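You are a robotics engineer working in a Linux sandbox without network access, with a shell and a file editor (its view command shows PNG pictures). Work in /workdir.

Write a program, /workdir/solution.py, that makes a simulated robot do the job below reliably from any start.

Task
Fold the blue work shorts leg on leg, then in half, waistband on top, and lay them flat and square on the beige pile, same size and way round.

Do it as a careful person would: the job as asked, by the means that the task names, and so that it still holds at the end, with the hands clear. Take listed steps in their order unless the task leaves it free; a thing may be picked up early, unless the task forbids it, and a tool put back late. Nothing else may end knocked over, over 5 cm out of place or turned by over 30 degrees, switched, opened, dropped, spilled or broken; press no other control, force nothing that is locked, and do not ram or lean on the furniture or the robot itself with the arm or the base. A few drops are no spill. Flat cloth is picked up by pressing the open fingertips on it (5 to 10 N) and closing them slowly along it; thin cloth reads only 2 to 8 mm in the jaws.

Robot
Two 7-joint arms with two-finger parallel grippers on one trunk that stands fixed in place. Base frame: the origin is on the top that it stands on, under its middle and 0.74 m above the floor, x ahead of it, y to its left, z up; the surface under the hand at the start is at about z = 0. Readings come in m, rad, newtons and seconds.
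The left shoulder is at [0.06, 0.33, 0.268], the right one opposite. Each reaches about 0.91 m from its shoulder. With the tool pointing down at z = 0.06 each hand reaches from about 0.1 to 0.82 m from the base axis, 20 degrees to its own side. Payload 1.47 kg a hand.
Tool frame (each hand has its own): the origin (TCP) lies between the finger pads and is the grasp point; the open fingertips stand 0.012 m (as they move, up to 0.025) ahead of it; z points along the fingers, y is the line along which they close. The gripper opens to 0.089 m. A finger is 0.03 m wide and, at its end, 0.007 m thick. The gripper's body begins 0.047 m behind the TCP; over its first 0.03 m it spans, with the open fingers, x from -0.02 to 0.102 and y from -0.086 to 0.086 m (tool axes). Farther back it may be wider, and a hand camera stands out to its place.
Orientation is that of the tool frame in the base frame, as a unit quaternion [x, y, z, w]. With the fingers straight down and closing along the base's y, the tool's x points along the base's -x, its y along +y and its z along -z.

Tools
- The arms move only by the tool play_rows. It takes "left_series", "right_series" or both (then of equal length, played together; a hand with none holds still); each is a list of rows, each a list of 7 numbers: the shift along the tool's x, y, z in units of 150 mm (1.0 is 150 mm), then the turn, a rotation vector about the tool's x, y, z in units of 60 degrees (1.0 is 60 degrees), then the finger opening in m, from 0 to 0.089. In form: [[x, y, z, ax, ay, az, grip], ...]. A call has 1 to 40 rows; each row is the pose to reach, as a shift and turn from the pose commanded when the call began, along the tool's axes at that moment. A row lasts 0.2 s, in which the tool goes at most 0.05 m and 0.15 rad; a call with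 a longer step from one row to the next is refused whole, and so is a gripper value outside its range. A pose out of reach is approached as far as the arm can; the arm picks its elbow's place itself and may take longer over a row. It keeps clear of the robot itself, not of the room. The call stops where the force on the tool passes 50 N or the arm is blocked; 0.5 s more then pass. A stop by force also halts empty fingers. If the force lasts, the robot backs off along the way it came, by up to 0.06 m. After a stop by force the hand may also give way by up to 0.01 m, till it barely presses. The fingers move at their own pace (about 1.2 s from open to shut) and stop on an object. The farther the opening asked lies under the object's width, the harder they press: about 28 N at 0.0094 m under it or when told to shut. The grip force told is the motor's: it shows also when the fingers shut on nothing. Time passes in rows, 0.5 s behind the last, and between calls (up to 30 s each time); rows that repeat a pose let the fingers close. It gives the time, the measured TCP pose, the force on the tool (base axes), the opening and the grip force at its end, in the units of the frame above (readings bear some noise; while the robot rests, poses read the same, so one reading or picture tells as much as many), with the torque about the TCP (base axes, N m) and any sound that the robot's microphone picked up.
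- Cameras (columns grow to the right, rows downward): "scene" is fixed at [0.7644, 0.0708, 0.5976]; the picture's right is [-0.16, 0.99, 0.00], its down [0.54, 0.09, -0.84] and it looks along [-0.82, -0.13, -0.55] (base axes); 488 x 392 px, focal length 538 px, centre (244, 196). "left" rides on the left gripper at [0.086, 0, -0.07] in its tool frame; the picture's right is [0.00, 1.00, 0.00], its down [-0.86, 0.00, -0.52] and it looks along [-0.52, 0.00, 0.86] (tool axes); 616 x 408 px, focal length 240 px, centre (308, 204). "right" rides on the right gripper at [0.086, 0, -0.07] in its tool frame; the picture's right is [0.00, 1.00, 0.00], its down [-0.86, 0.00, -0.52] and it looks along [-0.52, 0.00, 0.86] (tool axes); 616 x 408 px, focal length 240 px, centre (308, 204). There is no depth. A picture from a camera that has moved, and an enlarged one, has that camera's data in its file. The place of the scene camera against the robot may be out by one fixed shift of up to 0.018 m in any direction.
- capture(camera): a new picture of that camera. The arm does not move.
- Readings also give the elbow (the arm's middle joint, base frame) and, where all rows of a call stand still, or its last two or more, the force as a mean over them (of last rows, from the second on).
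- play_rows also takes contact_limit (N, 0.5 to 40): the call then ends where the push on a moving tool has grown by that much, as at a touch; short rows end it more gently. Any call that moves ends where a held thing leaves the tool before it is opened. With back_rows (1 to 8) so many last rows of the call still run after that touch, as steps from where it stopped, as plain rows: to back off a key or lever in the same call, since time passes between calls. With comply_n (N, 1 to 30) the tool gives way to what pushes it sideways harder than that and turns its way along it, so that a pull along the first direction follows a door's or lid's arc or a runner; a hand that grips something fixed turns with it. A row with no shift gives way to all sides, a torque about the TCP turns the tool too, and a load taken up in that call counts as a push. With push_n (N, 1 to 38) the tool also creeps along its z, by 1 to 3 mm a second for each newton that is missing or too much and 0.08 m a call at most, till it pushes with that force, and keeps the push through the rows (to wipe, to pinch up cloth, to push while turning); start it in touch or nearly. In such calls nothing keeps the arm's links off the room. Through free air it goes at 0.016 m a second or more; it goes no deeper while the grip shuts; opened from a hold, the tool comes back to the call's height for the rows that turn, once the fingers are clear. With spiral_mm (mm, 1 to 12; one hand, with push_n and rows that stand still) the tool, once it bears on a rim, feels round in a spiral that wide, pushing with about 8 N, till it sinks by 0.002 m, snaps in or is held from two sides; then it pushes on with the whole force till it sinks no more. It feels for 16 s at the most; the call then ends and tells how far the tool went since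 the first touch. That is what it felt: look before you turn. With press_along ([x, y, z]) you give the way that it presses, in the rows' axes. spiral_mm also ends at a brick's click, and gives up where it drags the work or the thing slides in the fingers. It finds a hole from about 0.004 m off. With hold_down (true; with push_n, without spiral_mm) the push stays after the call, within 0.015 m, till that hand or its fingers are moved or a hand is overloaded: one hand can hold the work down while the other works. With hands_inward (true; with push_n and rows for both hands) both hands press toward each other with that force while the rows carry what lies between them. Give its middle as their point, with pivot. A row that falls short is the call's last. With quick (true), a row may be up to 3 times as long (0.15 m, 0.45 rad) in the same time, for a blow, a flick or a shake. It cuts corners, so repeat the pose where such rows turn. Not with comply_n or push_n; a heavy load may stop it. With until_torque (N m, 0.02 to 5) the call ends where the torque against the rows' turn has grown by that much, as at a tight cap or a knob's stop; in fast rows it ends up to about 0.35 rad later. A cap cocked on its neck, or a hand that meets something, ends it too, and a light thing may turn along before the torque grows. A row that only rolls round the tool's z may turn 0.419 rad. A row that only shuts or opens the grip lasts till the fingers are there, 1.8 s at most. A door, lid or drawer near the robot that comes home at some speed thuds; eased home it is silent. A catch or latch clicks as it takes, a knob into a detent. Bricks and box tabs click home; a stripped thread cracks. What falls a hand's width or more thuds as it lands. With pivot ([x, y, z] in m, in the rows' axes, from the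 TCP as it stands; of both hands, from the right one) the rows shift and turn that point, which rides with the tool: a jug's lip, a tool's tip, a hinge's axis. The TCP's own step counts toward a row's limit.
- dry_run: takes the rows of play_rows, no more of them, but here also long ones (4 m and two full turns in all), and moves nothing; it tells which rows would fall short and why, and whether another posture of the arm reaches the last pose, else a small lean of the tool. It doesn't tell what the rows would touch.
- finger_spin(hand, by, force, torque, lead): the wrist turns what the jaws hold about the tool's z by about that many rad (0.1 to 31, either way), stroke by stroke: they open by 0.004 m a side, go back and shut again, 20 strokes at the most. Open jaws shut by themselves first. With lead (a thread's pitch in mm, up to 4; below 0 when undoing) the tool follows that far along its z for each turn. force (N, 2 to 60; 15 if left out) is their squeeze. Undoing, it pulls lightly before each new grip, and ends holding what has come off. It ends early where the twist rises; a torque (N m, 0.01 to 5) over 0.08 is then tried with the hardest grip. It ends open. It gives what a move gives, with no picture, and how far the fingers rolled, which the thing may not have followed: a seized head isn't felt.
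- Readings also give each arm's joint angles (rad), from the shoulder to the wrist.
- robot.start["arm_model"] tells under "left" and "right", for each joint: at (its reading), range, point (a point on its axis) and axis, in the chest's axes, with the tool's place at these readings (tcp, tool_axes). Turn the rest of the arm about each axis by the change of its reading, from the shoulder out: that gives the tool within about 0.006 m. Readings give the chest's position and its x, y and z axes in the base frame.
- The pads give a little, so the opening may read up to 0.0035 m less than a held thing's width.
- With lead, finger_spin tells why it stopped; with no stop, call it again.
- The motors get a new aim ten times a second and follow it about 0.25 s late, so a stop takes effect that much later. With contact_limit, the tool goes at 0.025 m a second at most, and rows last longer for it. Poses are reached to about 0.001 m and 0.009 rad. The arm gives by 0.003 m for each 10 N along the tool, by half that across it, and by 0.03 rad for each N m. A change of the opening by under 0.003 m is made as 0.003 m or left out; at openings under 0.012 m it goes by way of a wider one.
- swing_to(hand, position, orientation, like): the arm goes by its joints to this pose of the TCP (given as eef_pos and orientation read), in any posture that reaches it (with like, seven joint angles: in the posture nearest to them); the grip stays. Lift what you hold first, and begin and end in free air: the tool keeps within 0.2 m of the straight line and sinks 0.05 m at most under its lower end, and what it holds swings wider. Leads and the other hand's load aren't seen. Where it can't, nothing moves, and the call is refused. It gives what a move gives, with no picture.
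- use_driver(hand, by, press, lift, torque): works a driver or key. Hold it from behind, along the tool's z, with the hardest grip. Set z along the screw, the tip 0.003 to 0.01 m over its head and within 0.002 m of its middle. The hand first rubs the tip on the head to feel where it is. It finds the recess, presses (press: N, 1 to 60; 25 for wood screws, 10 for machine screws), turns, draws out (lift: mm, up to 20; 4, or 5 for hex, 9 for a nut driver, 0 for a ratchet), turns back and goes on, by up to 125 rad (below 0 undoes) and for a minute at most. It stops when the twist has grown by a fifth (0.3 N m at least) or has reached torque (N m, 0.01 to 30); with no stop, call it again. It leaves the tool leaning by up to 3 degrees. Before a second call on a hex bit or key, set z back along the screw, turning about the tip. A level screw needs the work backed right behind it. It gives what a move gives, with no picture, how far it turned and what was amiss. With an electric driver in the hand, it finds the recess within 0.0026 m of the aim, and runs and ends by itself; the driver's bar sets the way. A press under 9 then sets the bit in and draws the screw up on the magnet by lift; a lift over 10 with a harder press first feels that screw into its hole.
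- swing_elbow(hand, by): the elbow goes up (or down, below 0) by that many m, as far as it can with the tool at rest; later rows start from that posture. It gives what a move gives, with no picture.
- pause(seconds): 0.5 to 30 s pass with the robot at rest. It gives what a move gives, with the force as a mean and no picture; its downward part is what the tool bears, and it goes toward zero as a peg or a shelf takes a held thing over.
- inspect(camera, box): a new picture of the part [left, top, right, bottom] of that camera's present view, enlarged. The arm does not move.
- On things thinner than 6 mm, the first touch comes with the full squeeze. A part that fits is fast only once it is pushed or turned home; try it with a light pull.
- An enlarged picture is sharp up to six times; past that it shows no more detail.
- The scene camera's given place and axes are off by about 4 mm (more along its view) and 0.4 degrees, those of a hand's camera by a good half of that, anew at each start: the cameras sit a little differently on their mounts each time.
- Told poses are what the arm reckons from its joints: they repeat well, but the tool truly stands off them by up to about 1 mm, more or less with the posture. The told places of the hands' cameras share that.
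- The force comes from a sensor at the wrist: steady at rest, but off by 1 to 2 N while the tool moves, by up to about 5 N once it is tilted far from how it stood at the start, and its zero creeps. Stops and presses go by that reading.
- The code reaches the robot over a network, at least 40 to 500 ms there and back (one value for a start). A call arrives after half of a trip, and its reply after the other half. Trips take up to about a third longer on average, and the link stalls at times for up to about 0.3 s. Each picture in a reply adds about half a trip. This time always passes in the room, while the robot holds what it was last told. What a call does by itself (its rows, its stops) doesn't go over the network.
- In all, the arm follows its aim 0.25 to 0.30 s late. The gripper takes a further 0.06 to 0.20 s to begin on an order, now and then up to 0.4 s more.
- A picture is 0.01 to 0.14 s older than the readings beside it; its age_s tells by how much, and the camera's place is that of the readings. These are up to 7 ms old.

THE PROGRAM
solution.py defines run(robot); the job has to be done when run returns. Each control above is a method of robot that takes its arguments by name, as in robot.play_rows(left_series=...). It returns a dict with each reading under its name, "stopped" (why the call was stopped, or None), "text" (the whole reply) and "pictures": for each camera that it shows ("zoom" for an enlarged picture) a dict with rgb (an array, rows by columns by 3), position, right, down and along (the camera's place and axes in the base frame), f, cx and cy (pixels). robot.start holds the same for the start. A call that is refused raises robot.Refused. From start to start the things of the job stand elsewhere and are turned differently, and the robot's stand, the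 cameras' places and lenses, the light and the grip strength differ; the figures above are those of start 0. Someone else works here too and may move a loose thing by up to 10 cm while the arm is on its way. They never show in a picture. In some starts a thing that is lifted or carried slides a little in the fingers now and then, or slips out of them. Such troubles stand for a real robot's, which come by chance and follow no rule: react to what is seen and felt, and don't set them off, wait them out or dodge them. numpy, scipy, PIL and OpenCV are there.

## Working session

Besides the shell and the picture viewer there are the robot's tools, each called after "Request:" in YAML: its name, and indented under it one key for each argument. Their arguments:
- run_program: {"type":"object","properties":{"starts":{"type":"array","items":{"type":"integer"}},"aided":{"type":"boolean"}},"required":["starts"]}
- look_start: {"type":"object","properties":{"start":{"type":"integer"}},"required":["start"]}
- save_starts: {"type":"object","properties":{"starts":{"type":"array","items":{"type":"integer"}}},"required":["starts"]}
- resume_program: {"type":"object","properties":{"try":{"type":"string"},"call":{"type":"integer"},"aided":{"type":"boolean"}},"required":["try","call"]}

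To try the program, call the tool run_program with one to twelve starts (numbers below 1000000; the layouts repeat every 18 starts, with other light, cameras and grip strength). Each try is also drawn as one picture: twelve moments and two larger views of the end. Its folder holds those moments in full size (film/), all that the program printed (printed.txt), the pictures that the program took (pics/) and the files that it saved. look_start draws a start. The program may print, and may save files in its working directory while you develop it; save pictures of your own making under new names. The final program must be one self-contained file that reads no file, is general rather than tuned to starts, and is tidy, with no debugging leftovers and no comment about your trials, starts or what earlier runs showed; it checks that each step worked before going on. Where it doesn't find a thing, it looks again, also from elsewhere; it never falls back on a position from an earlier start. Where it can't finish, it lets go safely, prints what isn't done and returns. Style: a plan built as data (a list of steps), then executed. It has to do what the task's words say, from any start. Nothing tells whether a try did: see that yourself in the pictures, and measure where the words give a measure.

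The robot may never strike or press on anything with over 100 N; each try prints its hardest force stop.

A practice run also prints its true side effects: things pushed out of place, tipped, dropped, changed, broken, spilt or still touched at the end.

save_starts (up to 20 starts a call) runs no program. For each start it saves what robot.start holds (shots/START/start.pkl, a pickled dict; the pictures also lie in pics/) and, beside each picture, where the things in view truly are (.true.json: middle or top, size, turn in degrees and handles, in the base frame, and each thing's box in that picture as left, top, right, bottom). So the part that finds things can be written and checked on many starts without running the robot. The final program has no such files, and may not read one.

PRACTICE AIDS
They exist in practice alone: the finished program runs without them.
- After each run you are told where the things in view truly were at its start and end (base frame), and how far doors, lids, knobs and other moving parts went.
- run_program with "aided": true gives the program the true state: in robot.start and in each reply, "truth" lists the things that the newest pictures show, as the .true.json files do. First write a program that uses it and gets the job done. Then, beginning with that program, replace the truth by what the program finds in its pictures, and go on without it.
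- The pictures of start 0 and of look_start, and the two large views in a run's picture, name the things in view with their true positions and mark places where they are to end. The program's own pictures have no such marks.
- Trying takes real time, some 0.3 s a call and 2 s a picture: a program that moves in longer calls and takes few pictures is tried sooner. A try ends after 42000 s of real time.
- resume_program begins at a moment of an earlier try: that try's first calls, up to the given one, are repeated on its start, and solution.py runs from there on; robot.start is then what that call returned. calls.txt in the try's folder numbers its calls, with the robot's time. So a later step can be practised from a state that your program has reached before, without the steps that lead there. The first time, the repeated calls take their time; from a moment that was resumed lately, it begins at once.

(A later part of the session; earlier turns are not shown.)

```bash
cd /workdir; cat dev/exp.py dev/dbg.py dev/kin.py dev/mockrun.py; cat /tmp/t2.py
```

```text
from job import *
from dbg import *
class Aided(Job):
    def note(self, *a): self.spy.log(*a)
    def own(self):
        b = self.spy.blue(); return np.array(b["own_corners"] + [b["neck"]])
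    def by_side(self, a, b):
        v = left_of(self.laid[1])
        return dict(zip(HANDS, (a, b) if (a - b) @ v > 0 else (b, a)))
def run(robot, dry=False):
    spy = robot if dry == "mock" else Spy(robot)
    job = Aided(spy); job.spy = spy
    k = START // 18
    job.first_angle = [0.0, 2.0, 4.0][k % 3]; job.shaking = k % 2
    rig = job.rig
    def tag(t): spy.tag = t; spy.log("==", t)
    def drop():
        for h in list(job.held):
            if rig.read(h, "width") < 0.001: job.held.discard(h)
        if len(job.held) == 2: job.release([job.near])
        if job.held:
            h = list(job.held)[0]; o = OTHER[h]
            w = rig.where(o); w[1] = job.spot[1] + 0.28 * SIDE[o]; w[2] = max(w[2], 0.3)
            rig.move({o: [job.arm[o].pose(w[:3])], h: [job.arm[h].pose([*job.hang_pose(h)[:2], max(0.5, min(rig.where(h)[2], 0.7))])]}, 0.3, ease=True)
            rig.move({h: [job.hang_pose(h)]}, 0.3, ease=True)
    tag("round"); job.look_round()
    for attempt in range(3):
        try:
            if not job.held:
                if attempt: tag("heap"); job.survey()
                tag("pick"); job.pick_up()
            holder = list(job.held)[0]
            tag("tipA"); job.take_lowest(OTHER[holder], rig.where(holder)[2] - 0.4); job.hand_over(OTHER[holder])
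            tag("tipB"); span = job.take_lowest(holder, 0.33); spy.log("span", span)
            tag("wide"); job.spread_wide(span)
            own = job.own(); middle, axis, half = job.laid
            ends = [frame(middle, axis, (0, s * half)) for s in (1, -1)]
            names = ["HHWW"[np.argmin(np.linalg.norm(own[:4, :2] - e, axis=1))] for e in ends]
            spy.log("held were", names, [np.linalg.norm(own[:4, :2] - e, axis=1).min() for e in ends])
            if names != ["H", "H"]:
                tag("wide2"); tips = job.by_side(own[0, :2], own[1, :2]); job.pinch_corners(tips)
                job.lift(middle + 0.24 * axis, axis, 0.25, 0.46, 0.8); job.spread_wide(0.64); own = job.own()
            tag("waist"); job.lay_by_waist(job.by_side(own[2, :2], own[3, :2])); own = job.own()
            if np.linalg.norm(own[2] - own[3]) < 0.31 or np.linalg.norm(own[0] - own[1]) < 0.42:
                tag("waist2"); job.lay_by_waist(job.by_side(own[2, :2], own[3, :2])); own = job.own()
            rig.picture(job.near)
            W = job.by_side(own[2, :2], own[3, :2])
            tag("legs"); job.fold_legs(W[job.carrier], W[OTHER[job.carrier]]); own = job.own()
            tag("pile"); job.onto_pile(own[4, :2], own[2:4, :2].mean(0))
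            spy.log("end", job.spy.truth)
            return
        except Trouble as e:
            spy.log("TROUBLE", e)
            if spy.last["t"] > 110: break
            drop()
    job.release(HANDS); job.survey()
"""logging wrapper for practice runs"""
import os, pickle, sys, json, traceback
import numpy as np, cv2
START = int(os.getcwd().split("start")[-1].split("_")[0]) if "start" in os.getcwd() else -1
np.set_printoptions(precision=3, suppress=True, linewidth=220)
class Spy:
    def __init__(s, robot):
        s.robot, s.start, s.Refused = robot, robot.start, robot.Refused
        s.truth = robot.start.get("truth"); s.n = 0; s.tag = ""; s.last = robot.start; s.f = open("log.txt", "w")
    def log(s, *a):
        print(f"[{s.n} t{s.last['t']}]", *a, file=s.f, flush=True)
    def blue(s):
        b = [t for t in s.truth or [] if "blue" in t["name"]]
        return b[0] if b else None
    def __getattr__(s, name):
        fn = getattr(s.robot, name)
        def call(**kw):
            s.n += 1
            r = fn(**kw)
            if r.get("truth") and name in ("capture", "inspect"): s.truth = r["truth"]
            if "t" in r:
                s.last = r
                hs = [h for h in ("left", "right") if h + "_series" in kw or kw.get("hand") == h]
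                rows = len(kw.get("left_series") or kw.get("right_series") or [])
                s.log("  .", name, rows or kw.get("by", ""), *(f"{h[0]} p{np.array(r[h+'_eef_pos'])} F{r[h+'_wrist_force']} w{r[h+'_width']} q{np.round(r[h+'_joint angles'],2)}" for h in hs), r["stopped"] or "")
                odd = [l for l in r["text"].split("\n") if ":" not in l[:24] or "sound" in l[:24]]
                if odd: s.log("  ..", " | ".join(odd)[:400])
            for cam, p in (r.get("pictures") or {}).items():
                n = f"s{s.n:03d}_{cam}_{s.tag}"
                cv2.imwrite(n + ".png", np.ascontiguousarray(np.asarray(p["rgb"])[..., ::-1]))
                pickle.dump(dict(p, truth=r.get("truth"), last={k: v for k, v in s.last.items() if k not in ("pictures", "text")}), open(n + ".pkl", "wb"))
                b = s.blue() if r.get("truth") else None
                s.log("pic", n, b and {k: b[k] for k in ("own_corners", "neck", "lies_open", "top_z")})
            return r
        return call
"""kinematic stand-in for the robot: least-norm tracking of rows"""
import sys, pickle, math
sys.path.insert(0, "/workdir/dev")
import numpy as np
from scipy.spatial.transform import Rotation as Rot
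from base import Chain, HANDS
class Refused(Exception): pass
def track(ch, q, p, R, n=4):
    for it in range(n):
        pe, Re, P, A = ch.fk(q)
        e = np.r_[p - pe, 0.3 * Rot.from_matrix(R @ Re.T).as_rotvec()]
        J = np.r_[np.cross(A, pe - P).T, 0.3 * A.T]
        dq = J.T @ np.linalg.solve(J @ J.T + 1e-4 * np.eye(6), e)
        q = np.clip(q + dq * min(1, 0.2 / max(abs(dq).max(), 1e-9)), ch.range[:, 0], ch.range[:, 1])
        if np.linalg.norm(e) < 5e-4: break
    pe, Re, P, A = ch.fk(q)
    return q, np.linalg.norm(np.r_[p - pe, 0.3 * Rot.from_matrix(R @ Re.T).as_rotvec()])
class Mock:
    Refused = Refused
    def __init__(s, layout):
        s.start = pickle.load(open(f"/workdir/shots/{layout}/start.pkl", "rb"))
        s.ch = {h: Chain(s.start, h) for h in HANDS}
        s.q = {h: np.array(s.start[h + "_joint angles"]) for h in HANDS}
        s.w = {h: 0.089 for h in HANDS}
        s.t = 0; s.trace = []; s.tag = ""
    def reply(s):
        r = dict(stopped=None, text="", t=round(s.t, 1), pictures={})
        for h in HANDS:
            p, R, P, A = s.ch[h].fk(s.q[h])
            r.update({h + "_eef_pos": list(p), h + "_orientation": list(Rot.from_matrix(R).as_quat()), h + "_wrist_force": [0, 0, 0], h + "_width": max(s.w[h], 0.004),
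                      h + "_grip_force": 0, h + "_joint angles": list(s.q[h]), h + "_elbow": list(P[3])})
        return r
    def play_rows(s, left_series=None, right_series=None, quick=False, **kw):
        ser = {h: v for h, v in (("left", left_series), ("right", right_series)) if v}
        assert len({len(v) for v in ser.values()}) == 1
        n = len(next(iter(ser.values()))); assert 1 <= n <= 40
        base = {h: s.ch[h].fk(s.q[h])[:2] for h in ser}; prev = dict(base); k = 3 if quick else 1
        for i in range(n):
            err = {}
            for h, v in ser.items():
                p0, R0 = base[h]; r = np.array(v[i])
                p = p0 + R0 @ r[:3] * 0.15; R = R0 @ Rot.from_rotvec(r[3:6] * math.pi / 3).as_matrix()
                d = Rot.from_matrix(prev[h][1].T @ R).as_rotvec()
                if np.linalg.norm(p - prev[h][0]) > 0.05 * k or np.linalg.norm(d) > 0.15 * k: raise Refused(f"step too long {h} {i}")
                assert 0 <= r[6] <= 0.089
                q0 = s.q[h]
                for f in (0.5, 1): s.q[h], e = track(s.ch[h], s.q[h], prev[h][0] + f * (p - prev[h][0]), prev[h][1] @ Rot.from_rotvec(f * d).as_matrix())
                err[h] = (e, abs(s.q[h] - q0).max())
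                prev[h] = (p, R); s.w[h] = r[6]
            s.t += 0.2; s.trace.append((s.tag, s.t, dict(s.q), err))
        s.t += 0.8
        return s.reply()
    def swing_to(s, hand, position, orientation, like):
        q0 = s.q[hand]
        q, e = track(s.ch[hand], np.array(like), np.array(position), Rot.from_quat(orientation).as_matrix(), 30)
        for f in np.linspace(0.1, 1, 10):
            s.q[hand] = q0 + f * (q - q0); s.trace.append((s.tag, s.t, dict(s.q), {hand: (e, 0)}))
        s.t += 3
        return s.reply()
    def swing_elbow(s, hand, by):
        from core import Arm, as_pose
        a = Arm(s.start, hand); q = s.q[hand]; tcp, tool, P, A = a.forward(q); pose = as_pose(tcp, tool, 0); z = P[3, 2] + by
        sw = a.swivel(q); d = 0.02 * np.sign(sw) * (1 if by < 0 else -1)
        for i in range(100):
            sw += d; q = a.solve(q, pose, sw)[0]
            if (a.forward(q)[2][3, 2] - z) * by >= 0 or abs(sw) < 0.02: break
        s.q[hand] = q; s.t += 2; s.swings = getattr(s, "swings", []) + [(s.tag, round(by, 3))]
        return s.reply()
    def pause(s, seconds): s.t += seconds; return s.reply()
"""runs exp.py on the kinematic stand-in, with ideal outcomes"""
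import sys, glob, json, pickle
sys.path.insert(0, "/workdir/dev"); sys.path.insert(0, "/tmp")
import exp, job as J
from exp import *
from kin import Mock
from t2 import report
TABLES = {0: (0.29, -0.175, 0), 1: (0.25, 0.11, 0), 16: (0.25, 0.11, 0), 2: (0.265, 0.115, -45), 14: (0.265, 0.115, -45), 7: (0.2, -0.13, 0), 11: (0.2, -0.13, 0), 4: (0.25, 0.015, 0), 5: (0.25, 0.015, 0), 10: (0.25, 0.015, 0)}
def setup(layout):
    m = Mock(layout); m.last = {"t": 0}; m.truth = None
    m.log = lambda *a: (print("   ", *a) if a[0] in ("round", "place", "TROUBLE") else None)
    th = [t for f in glob.glob(f"/workdir/shots/{layout if layout != 12 else 3}/pics/*.true.json") for t in json.load(open(f))["things"]]
    pile = [t for t in th if "beige" in t["name"] and t["centre"][2] > 0.02][0]; heap = [t for t in th if "blue" in t["name"]][0]
    x, y, a = TABLES.get(layout, (0.25, -0.085, 0))
    J.table_tone = lambda p: (0, 150)
    J.find_table = lambda *k: Box([x, y], toward(math.radians(a)), [0.7, 1.1])
    J.find_pile = lambda *k: (Box(pile["centre"][:2], toward(math.radians(pile["yaw"] - 90)), [0.27, 0.3]), 1)
    Rig.picture = lambda s, c: None
    state = {}
    def shape():
        j = state["job"]; t = m.tag
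        if t in ("round", "heap"): return np.array(heap["centre"][:2]) + [[0.1, 0.1], [0.1, -0.1], [-0.1, -0.1], [-0.1, 0.1]], None
        mid, ax, half = j.laid
        if t.startswith("wide"):
            P = frame(mid, ax, [(0, half + 0.02), (0.34, 0.15), (0.34, -0.15), (0, -half - 0.02)]); return P, [P[0], P[3], P[1], P[2], P[1]]
        if t.startswith("waist"):
            P = frame(mid, ax, OUTLINE - [0.015, 0]); return P, [P[4], P[8], P[0], P[-1], mid]
        s = -SIDE[j.carrier]
        P = frame(mid, ax, (np.r_[OUTLINE[:7], [(0, 0)]] - [0.015, 0]) * [1, s]); return P, [P[4], P[4], P[0], P[0], P[-1]]
    def mask(*k):
        P, own = shape(); state["own"] = own
        im = np.zeros(GRID.shape[:2], np.uint8); cv2.fillPoly(im, [((P - GRID[0, 0]) / CELL)[:, ::-1].astype(np.int32)], 1); return im > 0
    J.cloth_mask = mask
    Aided.own = lambda s: np.c_[np.array(state["own"]), np.zeros(5)]
    init = Job.__init__
    def ini(s, r): init(s, r); state["job"] = s
    Aided.__init__ = ini
    def find_tip(s, hand, height):
        top = s.rig.where(OTHER[hand]); axis = top[:2]; tip = np.r_[axis + [0.05, 0.05], height - 0.13]
        for shift in (0.19, -0.06): s.rig.move({hand: [s.side_pose(hand, [axis[0] + shift, axis[1] + 0.25 * SIDE[hand], height], 1.25)]}, 0.4)
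        s.rig.move({hand: [s.side_pose(hand, [tip[0], axis[1] + 0.25 * SIDE[hand], tip[2] + 0.03]), s.side_pose(hand, tip + [0.0, 0.14 * SIDE[hand], 0.02])]}, 0.3)
        return tip
    Aided.find_tip = find_tip
    def tension(s, axis):
        d = np.linalg.norm(s.rig.where("left")[:2] - s.rig.where("right")[:2]); return 5 * (d > (0.63 if m.tag.startswith("wide") else 0.33))
    Aided.tension = tension
    return m
if __name__ == "__main__":
    for layout in map(int, sys.argv[1:]):
        print("LAYOUT", layout); m = setup(layout); exp.START = layout + 18; exp.run(m, "mock"); report(m); print(getattr(m, "swings", []))
import sys; sys.path.insert(0,'/workdir/dev')
from core import *
from kin import Mock
np.set_printoptions(precision=2,suppress=True,linewidth=200)
L,R="left","right"
def report(m):
    tags=[]
    for t in m.trace:
        if not tags or tags[-1][0]!=t[0]: tags.append((t[0],[]))
        tags[-1][1].append(t)
    arm={h:Arm(m.start,h) for h in HANDS}
    for tag,tr in tags:
        s=f"{tag:10s} t{tr[-1][1]:5.1f}"
        for h in HANDS:
            if not any(h in t[3] for t in tr): s+=" "*78; continue
            ym=-9; pole=9
            for t in tr:
                tcp,_,P,A=arm[h].forward(t[2][h])
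                pts=np.concatenate([np.linspace(a,b,8) for a,b in ((P[0],P[2]),(P[2],P[3]),(P[3],P[4]),(P[4],P[6]),(P[6],tcp))])
                hi=pts[(pts[:,2]>0.535)]
                if len(hi): ym=max(ym,(hi[:,1]*SIDE[h]).max())
                pole=min(pole,np.linalg.norm(pts[:,:2]-[-0.02,0],axis=1).min())
            e=max(t[3][h][0] for t in tr if h in t[3]); v=max(t[3][h][1] for t in tr if h in t[3])
            q=tr[-1][2][h]
            s+=f" | {h[0]} y{ym:5.2f} pole{pole:4.2f} e{e:5.3f} v{v:4.2f} sw{arm[h].swivel(q):5.2f} "+" ".join(f"{x:4.1f}" for x in q)
        print(s)
def side(h,p,tilt=1.35):
    d=np.array([0,-SIDE[h]])
    return np.r_[p,tilt*d,SIDE[h]*math.pi/2]
if __name__=="__main__":
    m=Mock(7); a=Rig(m); P={h:a.arm[h].pose for h in HANDS}
    sw=float(sys.argv[1]); a.fence={L:(np.array([0,1.]),float(sys.argv[2]))}
    m.tag='init'; a.swing(R,P[R]([0.4,-0.3,0.35]),0); a.swing(L,P[L]([0.42,0.1,0.3]),sw)
    m.tag='survey'; a.move({R:[np.r_[0.4,-0.25,0.5,0.27,0,0]]},0.45)
    m.tag='pinch'; a.move({R:[P[R]([0.3,-0.25,0.13]),P[R]([0.3,-0.25,0.03])]},0.45)
    m.tag='hang'; a.move({R:[P[R]([0.3,-0.25,0.13]),P[R]([0.36,-0.15,0.55]),P[R]([0.36,-0.15,0.85])]},0.35)
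    m.tag='look1'; a.move({L:[side(L,[0.54,0.1,0.45],1.2)]},0.45)
    m.tag='look2'; a.move({L:[side(L,[0.32,0.1,0.45],1.2)]},0.45)
    m.tag='grasp'; a.move({L:[side(L,[0.36,-0.03,0.35]),side(L,[0.36,-0.15,0.35])]},0.2)
    m.tag='swap'; a.move({L:[side(L,[0.36,-0.02,0.6]),P[L]([0.36,-0.12,0.85],0)],R:[P[R]([0.36,-0.3,0.65]),side(R,[0.4,-0.38,0.58],0.6)]},0.3)
    m.tag='look1'; a.move({R:[side(R,[0.54,-0.4,0.3],1.2)]},0.45)
    m.tag='look2'; a.move({R:[side(R,[0.32,-0.4,0.3],1.2)]},0.45)
    m.tag='grasp'; a.move({R:[side(R,[0.36,-0.27,0.18]),side(R,[0.36,-0.15,0.18])]},0.2)
    m.tag='spread'; a.move({L:[P[L]([0.5,0.0,0.65],0.3),P[L]([0.6,0.08,0.45],0.7)],R:[side(R,[0.5,-0.4,0.35],0.8),P[R]([0.6,-0.56,0.45],-0.8)]},0.3)
    m.tag='lay'; a.move({L:[P[L]([0.3,0.08,0.12],0.7),P[L]([0.17,0.08,0.07],0.7)],R:[P[R]([0.3,-0.56,0.12],-0.8),P[R]([0.17,-0.56,0.05],-0.8)]},0.2)
    m.tag='survey'; a.move({L:[P[L]([0.2,0.08,0.17],0.7),P[L]([0.4,0.12,0.25])],R:[P[R]([0.2,-0.56,0.17],-0.8),np.r_[0.4,-0.25,0.5,0.27,0,0]]},0.45)
    m.tag='pinchW'; a.move({L:[P[L]([0.45,-0.12,0.13],-0.8),P[L]([0.45,-0.12,0.03],-0.8)],R:[P[R]([0.45,-0.38,0.13],0.8),P[R]([0.45,-0.38,0.03],0.8)]},0.3)
    m.tag='liftW'; a.move({L:[P[L]([0.45,-0.08,0.4],-0.4),P[L]([0.65,-0.05,0.58],0)],R:[P[R]([0.45,-0.38,0.4],0.4),P[R]([0.65,-0.4,0.58],0)]},0.3)
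    m.tag='layW'; a.move({L:[P[L]([0.4,-0.05,0.2],0.7),P[L]([0.24,-0.05,0.04],0.7)],R:[P[R]([0.4,-0.4,0.2],-0.7),P[R]([0.24,-0.4,0.04],-0.7)]},0.2)
    m.tag='survey'; a.move({L:[P[L]([0.24,-0.05,0.17],0.7),P[L]([0.4,0.12,0.25])],R:[P[R]([0.24,-0.4,0.17],-0.7),np.r_[0.4,-0.25,0.5,0.27,0,0]]},0.45)
    m.tag='fold'; a.move({R:[P[R]([0.24,-0.4,0.13],-0.8),P[R]([0.24,-0.4,0.03],-0.8),P[R]([0.24,-0.22,0.17],0),P[R]([0.24,-0.05,0.04],0.8),P[R]([0.24,-0.05,0.14],0.8)]},0.2)
    m.tag='pinchN'; a.move({L:[P[L]([0.24,-0.05,0.13],0.8),P[L]([0.24,-0.05,0.03],0.8)],R:[P[R]([0.24,-0.21,0.13],-0.8),P[R]([0.24,-0.21,0.03],-0.8)]},0.3)
    m.tag='liftN'; a.move({L:[P[L]([0.35,0,0.4],0.8),P[L]([0.2,0.15,0.6],0.8)],R:[P[R]([0.35,-0.16,0.4],-0.8),P[R]([0.22,-0.02,0.6],-0.8)]},0.3)
    m.tag='drape'; a.move({L:[P[L]([0.45,0.25,0.3],0.8),P[L]([0.2,0.18,0.06],0.8)],R:[P[R]([0.49,0.08,0.3],-0.8),P[R]([0.24,0.01,0.06],-0.8)]},0.2)
    report(m); print(m.swings)
```

View /workdir/start0/pics/000_scene.png

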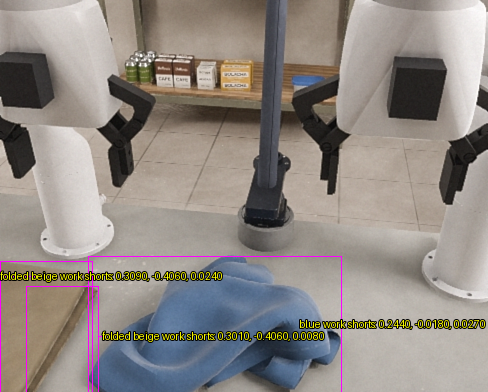

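```bash
cd /workdir; ls runs | head -100; ls shots/3/pics; cat dev/tops.py dev/mont.py; cat shots/3/pics/*scene*.true.json | head -c 5000
```

```text
002_start1
003_start3
004_start3
005_start3
006_start0
006_start14
006_start3
007_start3
008_start0
008_start1
008_start10
008_start11
008_start14
008_start2
008_start4
008_start5
008_start6
008_start7
008_start8
008_start9
009_start1
009_start10
009_start16
009_start3
009_start4
009_start5
010_start1
010_start19
010_start37
010_start55
010_start73
010_start91
000_left.json
000_left.png
000_left.true.json
000_right.json
000_right.png
000_right.true.json
000_scene.json
000_scene.png
000_scene.true.json
import sys, glob, os
sys.path.insert(0, "/workdir/dev")
from base import *
# usage: tops.py run pattern [res] [starts]: top views (one row a start) with true corners marked
res = float(sys.argv[3]) if len(sys.argv) > 3 else 0.0025
X, Y = (0.0, 0.72), eval(os.environ.get("YR", "(-0.55, 0.4)"))
rows = []
for d in sorted(glob.glob(f"/workdir/runs/{sys.argv[1]}*"), key=lambda d: int(d.split("start")[-1].split("_")[0])):
    if len(sys.argv) > 4 and d.split("start")[-1] not in sys.argv[4].split(","): continue
    row = []
    for f in sorted(sum((glob.glob(f"{d}/s*{p}*.pkl") for p in sys.argv[2].split(",")), [])):
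        p = pickle.load(open(f, "rb"))
        im = np.clip(ortho(p, 0.01, X, Y, res) * 1.3, 0, 255).astype(np.uint8)
        for t in p.get("truth") or []:
            if "blue" in t["name"]:
                for c, n in zip(t["own_corners"] + [t["neck"]], ["H", "H", "W", "W", "N"]):
                    q = (int((Y[1] - c[1]) / res), int((X[1] - c[0]) / res))
                    cv2.circle(im, q, 2, (255, 0, 0), -1); cv2.putText(im, n, (q[0] + 3, q[1]), 0, 0.4, (255, 255, 0), 1)
        cv2.putText(im, d.split("start")[-1] + " " + os.path.basename(f)[:-4], (4, 16), 0, 0.5, (255, 0, 0), 2)
        row.append(im)
    if row: rows.append(row)
cols = int(os.environ.get("COLS", 0))
if cols:
    al = sum(rows, []); rows = [al[i:i + cols] for i in range(0, len(al), cols)]
n = max(map(len, rows))
save("/tmp/m.png", np.vstack([np.hstack(r + [0 * r[0]] * (n - len(r))) for r in rows]))
import sys, glob, cv2, numpy as np, os
# usage: mont.py run_dir_glob pattern [cols] [width]
d = sorted(glob.glob(f"/workdir/runs/{sys.argv[1]}*"))[-1]
pat = sys.argv[2] if len(sys.argv) > 2 else "pics/*.png"
fs = [f for f in sorted(glob.glob(d + "/" + pat)) if not os.path.basename(f).startswith("000_")]
cols = int(sys.argv[3]) if len(sys.argv) > 3 else 4
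W = int(sys.argv[4]) if len(sys.argv) > 4 else 480
if len(sys.argv) > 5:
    a, b = sys.argv[5].split(":"); fs = fs[int(a) if a else None:int(b) if b else None]
ims = [cv2.imread(f) for f in fs]
H = int(max(W * i.shape[0] / i.shape[1] for i in ims))
M = np.zeros((H * ((len(ims) + cols - 1) // cols), W * cols, 3), np.uint8)
for k, (f, i) in enumerate(zip(fs, ims)):
    i = cv2.resize(i, (W, int(W * i.shape[0] / i.shape[1])), interpolation=cv2.INTER_AREA)
    i = np.clip(i * 1.25, 0, 255).astype(np.uint8)
    cv2.putText(i, os.path.basename(f)[:-4], (4, 16), 0, 0.55, (0, 255, 255), 2)
    M[k // cols * H:k // cols * H + i.shape[0], k % cols * W:(k % cols + 1) * W] = i
cv2.imwrite("/tmp/m.png", M); print(d, len(fs))
{"time_s": 0.0, "things": [{"name": "blue work shorts", "centre": [0.342, -0.21, 0.027], "corners": [[0.496, -0.183, 0.014], [0.228, -0.053, 0.006], [0.186, -0.148, 0.002], [0.346, -0.36, 0.02]], "top_z": 0.086, "own_corners": [[0.296, -0.174, 0.002], [0.308, -0.298, 0.001], [0.302, -0.241, 0.013], [0.253, -0.213, 0.001]], "lies_open": 0.24, "neck": [0.323, -0.351, 0.034], "box": [121, 261, 332, 392]}, {"name": "folded beige work shorts", "centre": [0.342, 0.203, 0.024], "size": [0.317, 0.278, 0.016], "yaw": 98.0, "tilt": 0, "foot_top_z": [0.016, 0.032], "box": [383, 271, 488, 392]}, {"name": "folded beige work shorts", "centre": [0.349, 0.2, 0.008], "size": [0.317, 0.278, 0.016], "yaw": 96.0, "tilt": 0, "foot_top_z": [-0.003, 0.018], "box": [379, 279, 443, 392]}]}
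```

```bash
cd /workdir/dev; time python3 mockrun.py 3 7 2>&1 | cut -c1-220; python3 - <<'E'
import pickle,numpy as np
s=pickle.load(open('/workdir/shots/3/start.pkl','rb'))
np.set_printoptions(precision=3,suppress=True)
for h in ('left','right'):
    m=s['arm_model'][h]
    for k in m: print(h,k,np.array(m[k]).tolist())
E
```

```text
LAYOUT 3
    round [ 0.25 -0.09] [0.7 1.1] [0.34 0.2 ] [0.99 0.14] 1 [ 0.34 -0.12] {'left': (array([-0.,  1.]), np.float64(0.385))}
    place (np.float64(1.0), (array([ 0.14, -0.26]), array([1., 0.])))
    place (np.float64(0.7383493009470815), (array([ 0.18, -0.12]), array([0.64, 0.77])))
round      t  6.0 | l y 0.35 pole0.26 e0.000 v0.00 sw-0.55 -0.1 -0.6  0.4  1.9  0.2  1.5  0.3 | r y 0.40 pole0.09 e0.000 v0.00 sw 0.00  0.6 -0.5  0.0  1.9 -0.2  1.5  0.6
pick       t 17.0                                                                               | r y 0.43 pole0.30 e0.000 v0.27 sw-0.20  0.9 -0.4 -0.1  1.1 -0.1  1.4  0.1
tipA       t 38.2 | l y 0.35 pole0.12 e0.000 v0.47 sw-1.94 -1.3 -0.8  0.6  1.0  2.0  1.4 -0.4 | r y 0.47 pole0.32 e0.000 v0.14 sw-0.39  0.4 -0.3 -0.7  1.2  0.5  2.2  1.6
tipB       t 46.8                                                                               | r y 0.54 pole0.33 e0.000 v0.39 sw-0.14  1.0 -0.2 -0.9  2.6  1.5  1.2  0.7
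wide       t 70.6 | l y 0.31 pole0.14 e0.000 v0.91 sw-0.34  0.2 -0.7  0.3  2.2  0.1  1.4  0.4 | r y 0.58 pole0.23 e0.005 v0.94 sw 0.31  0.1 -0.6  0.1  1.5  0.0  1.9  0.2
waist      t104.0 | l y 0.36 pole0.03 e0.000 v0.74 sw-0.36 -0.2 -0.9  0.2  2.3  0.2  1.5 -0.1 | r y 0.41 pole0.16 e0.000 v0.51 sw 0.32  0.2 -0.2  0.9  1.1 -0.1  2.0  1.0
legs       t118.0 | l y 0.29 pole0.29 e0.000 v0.00 sw-0.36 -0.2 -0.9  0.2  2.3  0.2  1.5 -0.1 | r y 0.42 pole0.07 e0.000 v0.48 sw 0.30  0.2 -0.2  0.8  1.1 -0.1  2.0  1.0
pile       t160.8 | l y 0.45 pole0.07 e0.000 v0.28 sw-0.42  0.1 -0.8  0.3  2.3  0.1  1.4  0.3 | r y 0.38 pole0.16 e0.000 v0.32 sw 0.35  0.4 -0.4  0.3  1.4 -0.1  1.9  0.6
[('tipA', -0.027), ('tipA', 0.028), ('wide', 0.056), ('wide', -0.018), ('waist', -0.033), ('waist', -0.021), ('pile', -0.015)]
LAYOUT 7
    round [ 0.2  -0.13] [0.7 1.1] [0.32 0.16] [0.97 0.26] 1 [ 0.34 -0.12] {'left': (array([-0.,  1.]), np.float64(0.34))}
    place (np.float64(1.0), (array([ 0.14, -0.3 ]), array([1., 0.])))
    place (np.float64(0.6737839866994472), (array([ 0.16, -0.1 ]), array([0.64, 0.77])))
round      t  6.0 | l y 0.34 pole0.26 e0.000 v0.00 sw-0.55 -0.1 -0.6  0.4  1.9  0.2  1.5  0.3 | r y 0.40 pole0.24 e0.000 v0.00 sw 0.00  0.6 -0.5  0.0  1.9 -0.2  1.5  0.6
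pick       t 17.0                                                                               | r y 0.43 pole0.32 e0.000 v0.28 sw-0.21  0.9 -0.4 -0.1  1.1 -0.2  1.4  0.1
tipA       t 46.2 | l y 0.46 pole0.23 e0.000 v0.40 sw 0.08 -1.7  0.1  2.8  1.1 -0.1  0.7  0.0 | r y 0.47 pole0.32 e0.000 v0.14 sw-0.39  0.4 -0.3 -0.7  1.2  0.5  2.2  1.6
tipB       t 54.8                                                                               | r y 0.54 pole0.33 e0.000 v0.39 sw-0.15  1.0 -0.2 -0.9  2.6  1.5  1.2  0.7
wide       t 83.8 | l y 0.43 pole0.12 e0.000 v0.67 sw-0.46  0.2 -0.7  0.4  2.2  0.1  1.4  0.5 | r y 0.62 pole0.10 e0.013 v1.02 sw 1.86  1.7  0.9 -2.8  1.5  0.7  2.3 -0.7
waist      t120.8 | l y 0.39 pole0.04 e0.000 v0.53 sw-0.14 -0.0 -0.9  0.1  2.4  0.0  1.5  0.0 | r y 0.35 pole0.08 e0.000 v0.54 sw 2.11  2.1  0.9 -2.5  0.9  1.0  2.4  0.4
legs       t136.2 | l y 0.32 pole0.32 e0.000 v0.00 sw-0.14 -0.0 -0.9  0.1  2.4  0.0  1.5  0.0 | r y 0.10 pole0.04 e0.085 v0.50 sw 2.23  2.0  0.9 -2.6  0.9  1.1  2.5  0.3
pile       t182.4 | l y 0.45 pole0.05 e0.000 v0.24 sw-0.51  0.1 -0.8  0.3  2.3  0.2  1.5  0.3 | r y 0.18 pole0.05 e0.030 v0.32 sw 1.58  2.2  0.8 -2.5  1.3  0.6  2.1  0.0
[('tipA', -0.018), ('tipA', -0.028), ('wide', -0.013), ('wide', -0.04), ('wide', 0.01), ('waist', -0.044), ('waist', -0.012), ('pile', -0.008), ('pile', -0.011)]
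left at [0.62867, 0.1946, 0.09215, 1.42873, -0.01815, 1.51983, -2.42217]
left range [[-3.05433, 3.05433], [-2.02458, 2.05949], [-3.05433, 3.05433], [-0.05236, 3.15905], [-3.05433, 3.05433], [-1.65806, 3.10669], [-3.05433, 3.05433]]
left point [[0.06, 0.33, 0.0], [0.06, 0.33, 0.0], [0.1058, 0.2967, 0.2875], [0.1445, 0.2626, 0.2774], [0.4056, 0.0355, 0.337], [0.4056, 0.0355, 0.337], [0.4627, -0.0146, 0.24]]
left axis [[0.0, 0.0, -1.0], [0.5881, 0.8088, 0.0], [-0.1565, 0.1138, -0.9811], [0.6585, 0.7523, -0.0178], [-0.7508, 0.6585, 0.0518], [0.6593, 0.7518, 0.0003], [0.0005, -0.0008, 1.0]]
left slides [False, False, False, False, False, False, False]
left tcp [0.4626, -0.0144, 0.0902]
left tool_axes [[-1.0, 0.0005, 0.0005], [0.0005, 1.0, 0.0008], [-0.0005, 0.0008, -1.0]]
right at [-1.53153, -1.04371, 0.71157, 2.17084, 0.62291, 1.82963, 2.20051]
right range [[-3.05433, 3.05433], [-2.02458, 2.05949], [-3.05433, 3.05433], [-0.05236, 3.15905], [-3.05433, 3.05433], [-1.65806, 3.10669], [-3.05433, 3.05433]]
right point [[0.06, -0.33, 0.0], [0.06, -0.33, 0.0], [0.05, -0.077, 0.1474], [0.0851, -0.0956, 0.1818], [0.3074, -0.3233, 0.3304], [0.3074, -0.3233, 0.3304], [0.3521, -0.3847, 0.2334]]
right axis [[0.0, 0.0, 1.0], [0.9992, 0.0393, 0.0], [-0.034, 0.8636, 0.503], [0.7439, 0.358, -0.5643], [0.57, -0.7806, 0.2562], [0.8077, 0.5896, -0.0005], [-0.0003, -0.0005, -1.0]]
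right slides [False, False, False, False, False, False, False]
right tcp [0.3521, -0.3848, 0.0836]
right tool_axes [[-1.0, -0.0008, 0.0003], [-0.0008, 1.0, -0.0005], [-0.0003, -0.0005, -1.0]]
real	0m13.740s
user	0m13.709s
sys	0m0.139s
```

```bash
cd /workdir; ls runs/010_start1 | head -80; ls runs/010_start1/film | head -20; python3 dev/mont.py 010_start1 'film/*' 4 400
```

```text
calls.txt
film
film.png
pics
printed.txt
s001_right_heap.pkl
s001_right_heap.png
s002_scene_hang.pkl
s002_scene_hang.png
s003_right_strip.pkl
s003_right_strip.png
s004_scene_hang.pkl
s004_scene_hang.png
s005_left_strip.pkl
s005_left_strip.png
s006_scene_stretch.pkl
s006_scene_stretch.png
s007_left_.pkl
s007_left_.png
s008_right_.pkl
s008_right_.png
s009_right_laid.pkl
s009_right_laid.png
solution.py
00_0s.png
01_7s.png
02_20s.png
03_26s.png
04_32s.png
05_37s.png
06_47s.png
07_52s.png
08_61s.png
09_62s.png
10_73s.png
11_75s.png
/workdir/runs/010_start19 12
```

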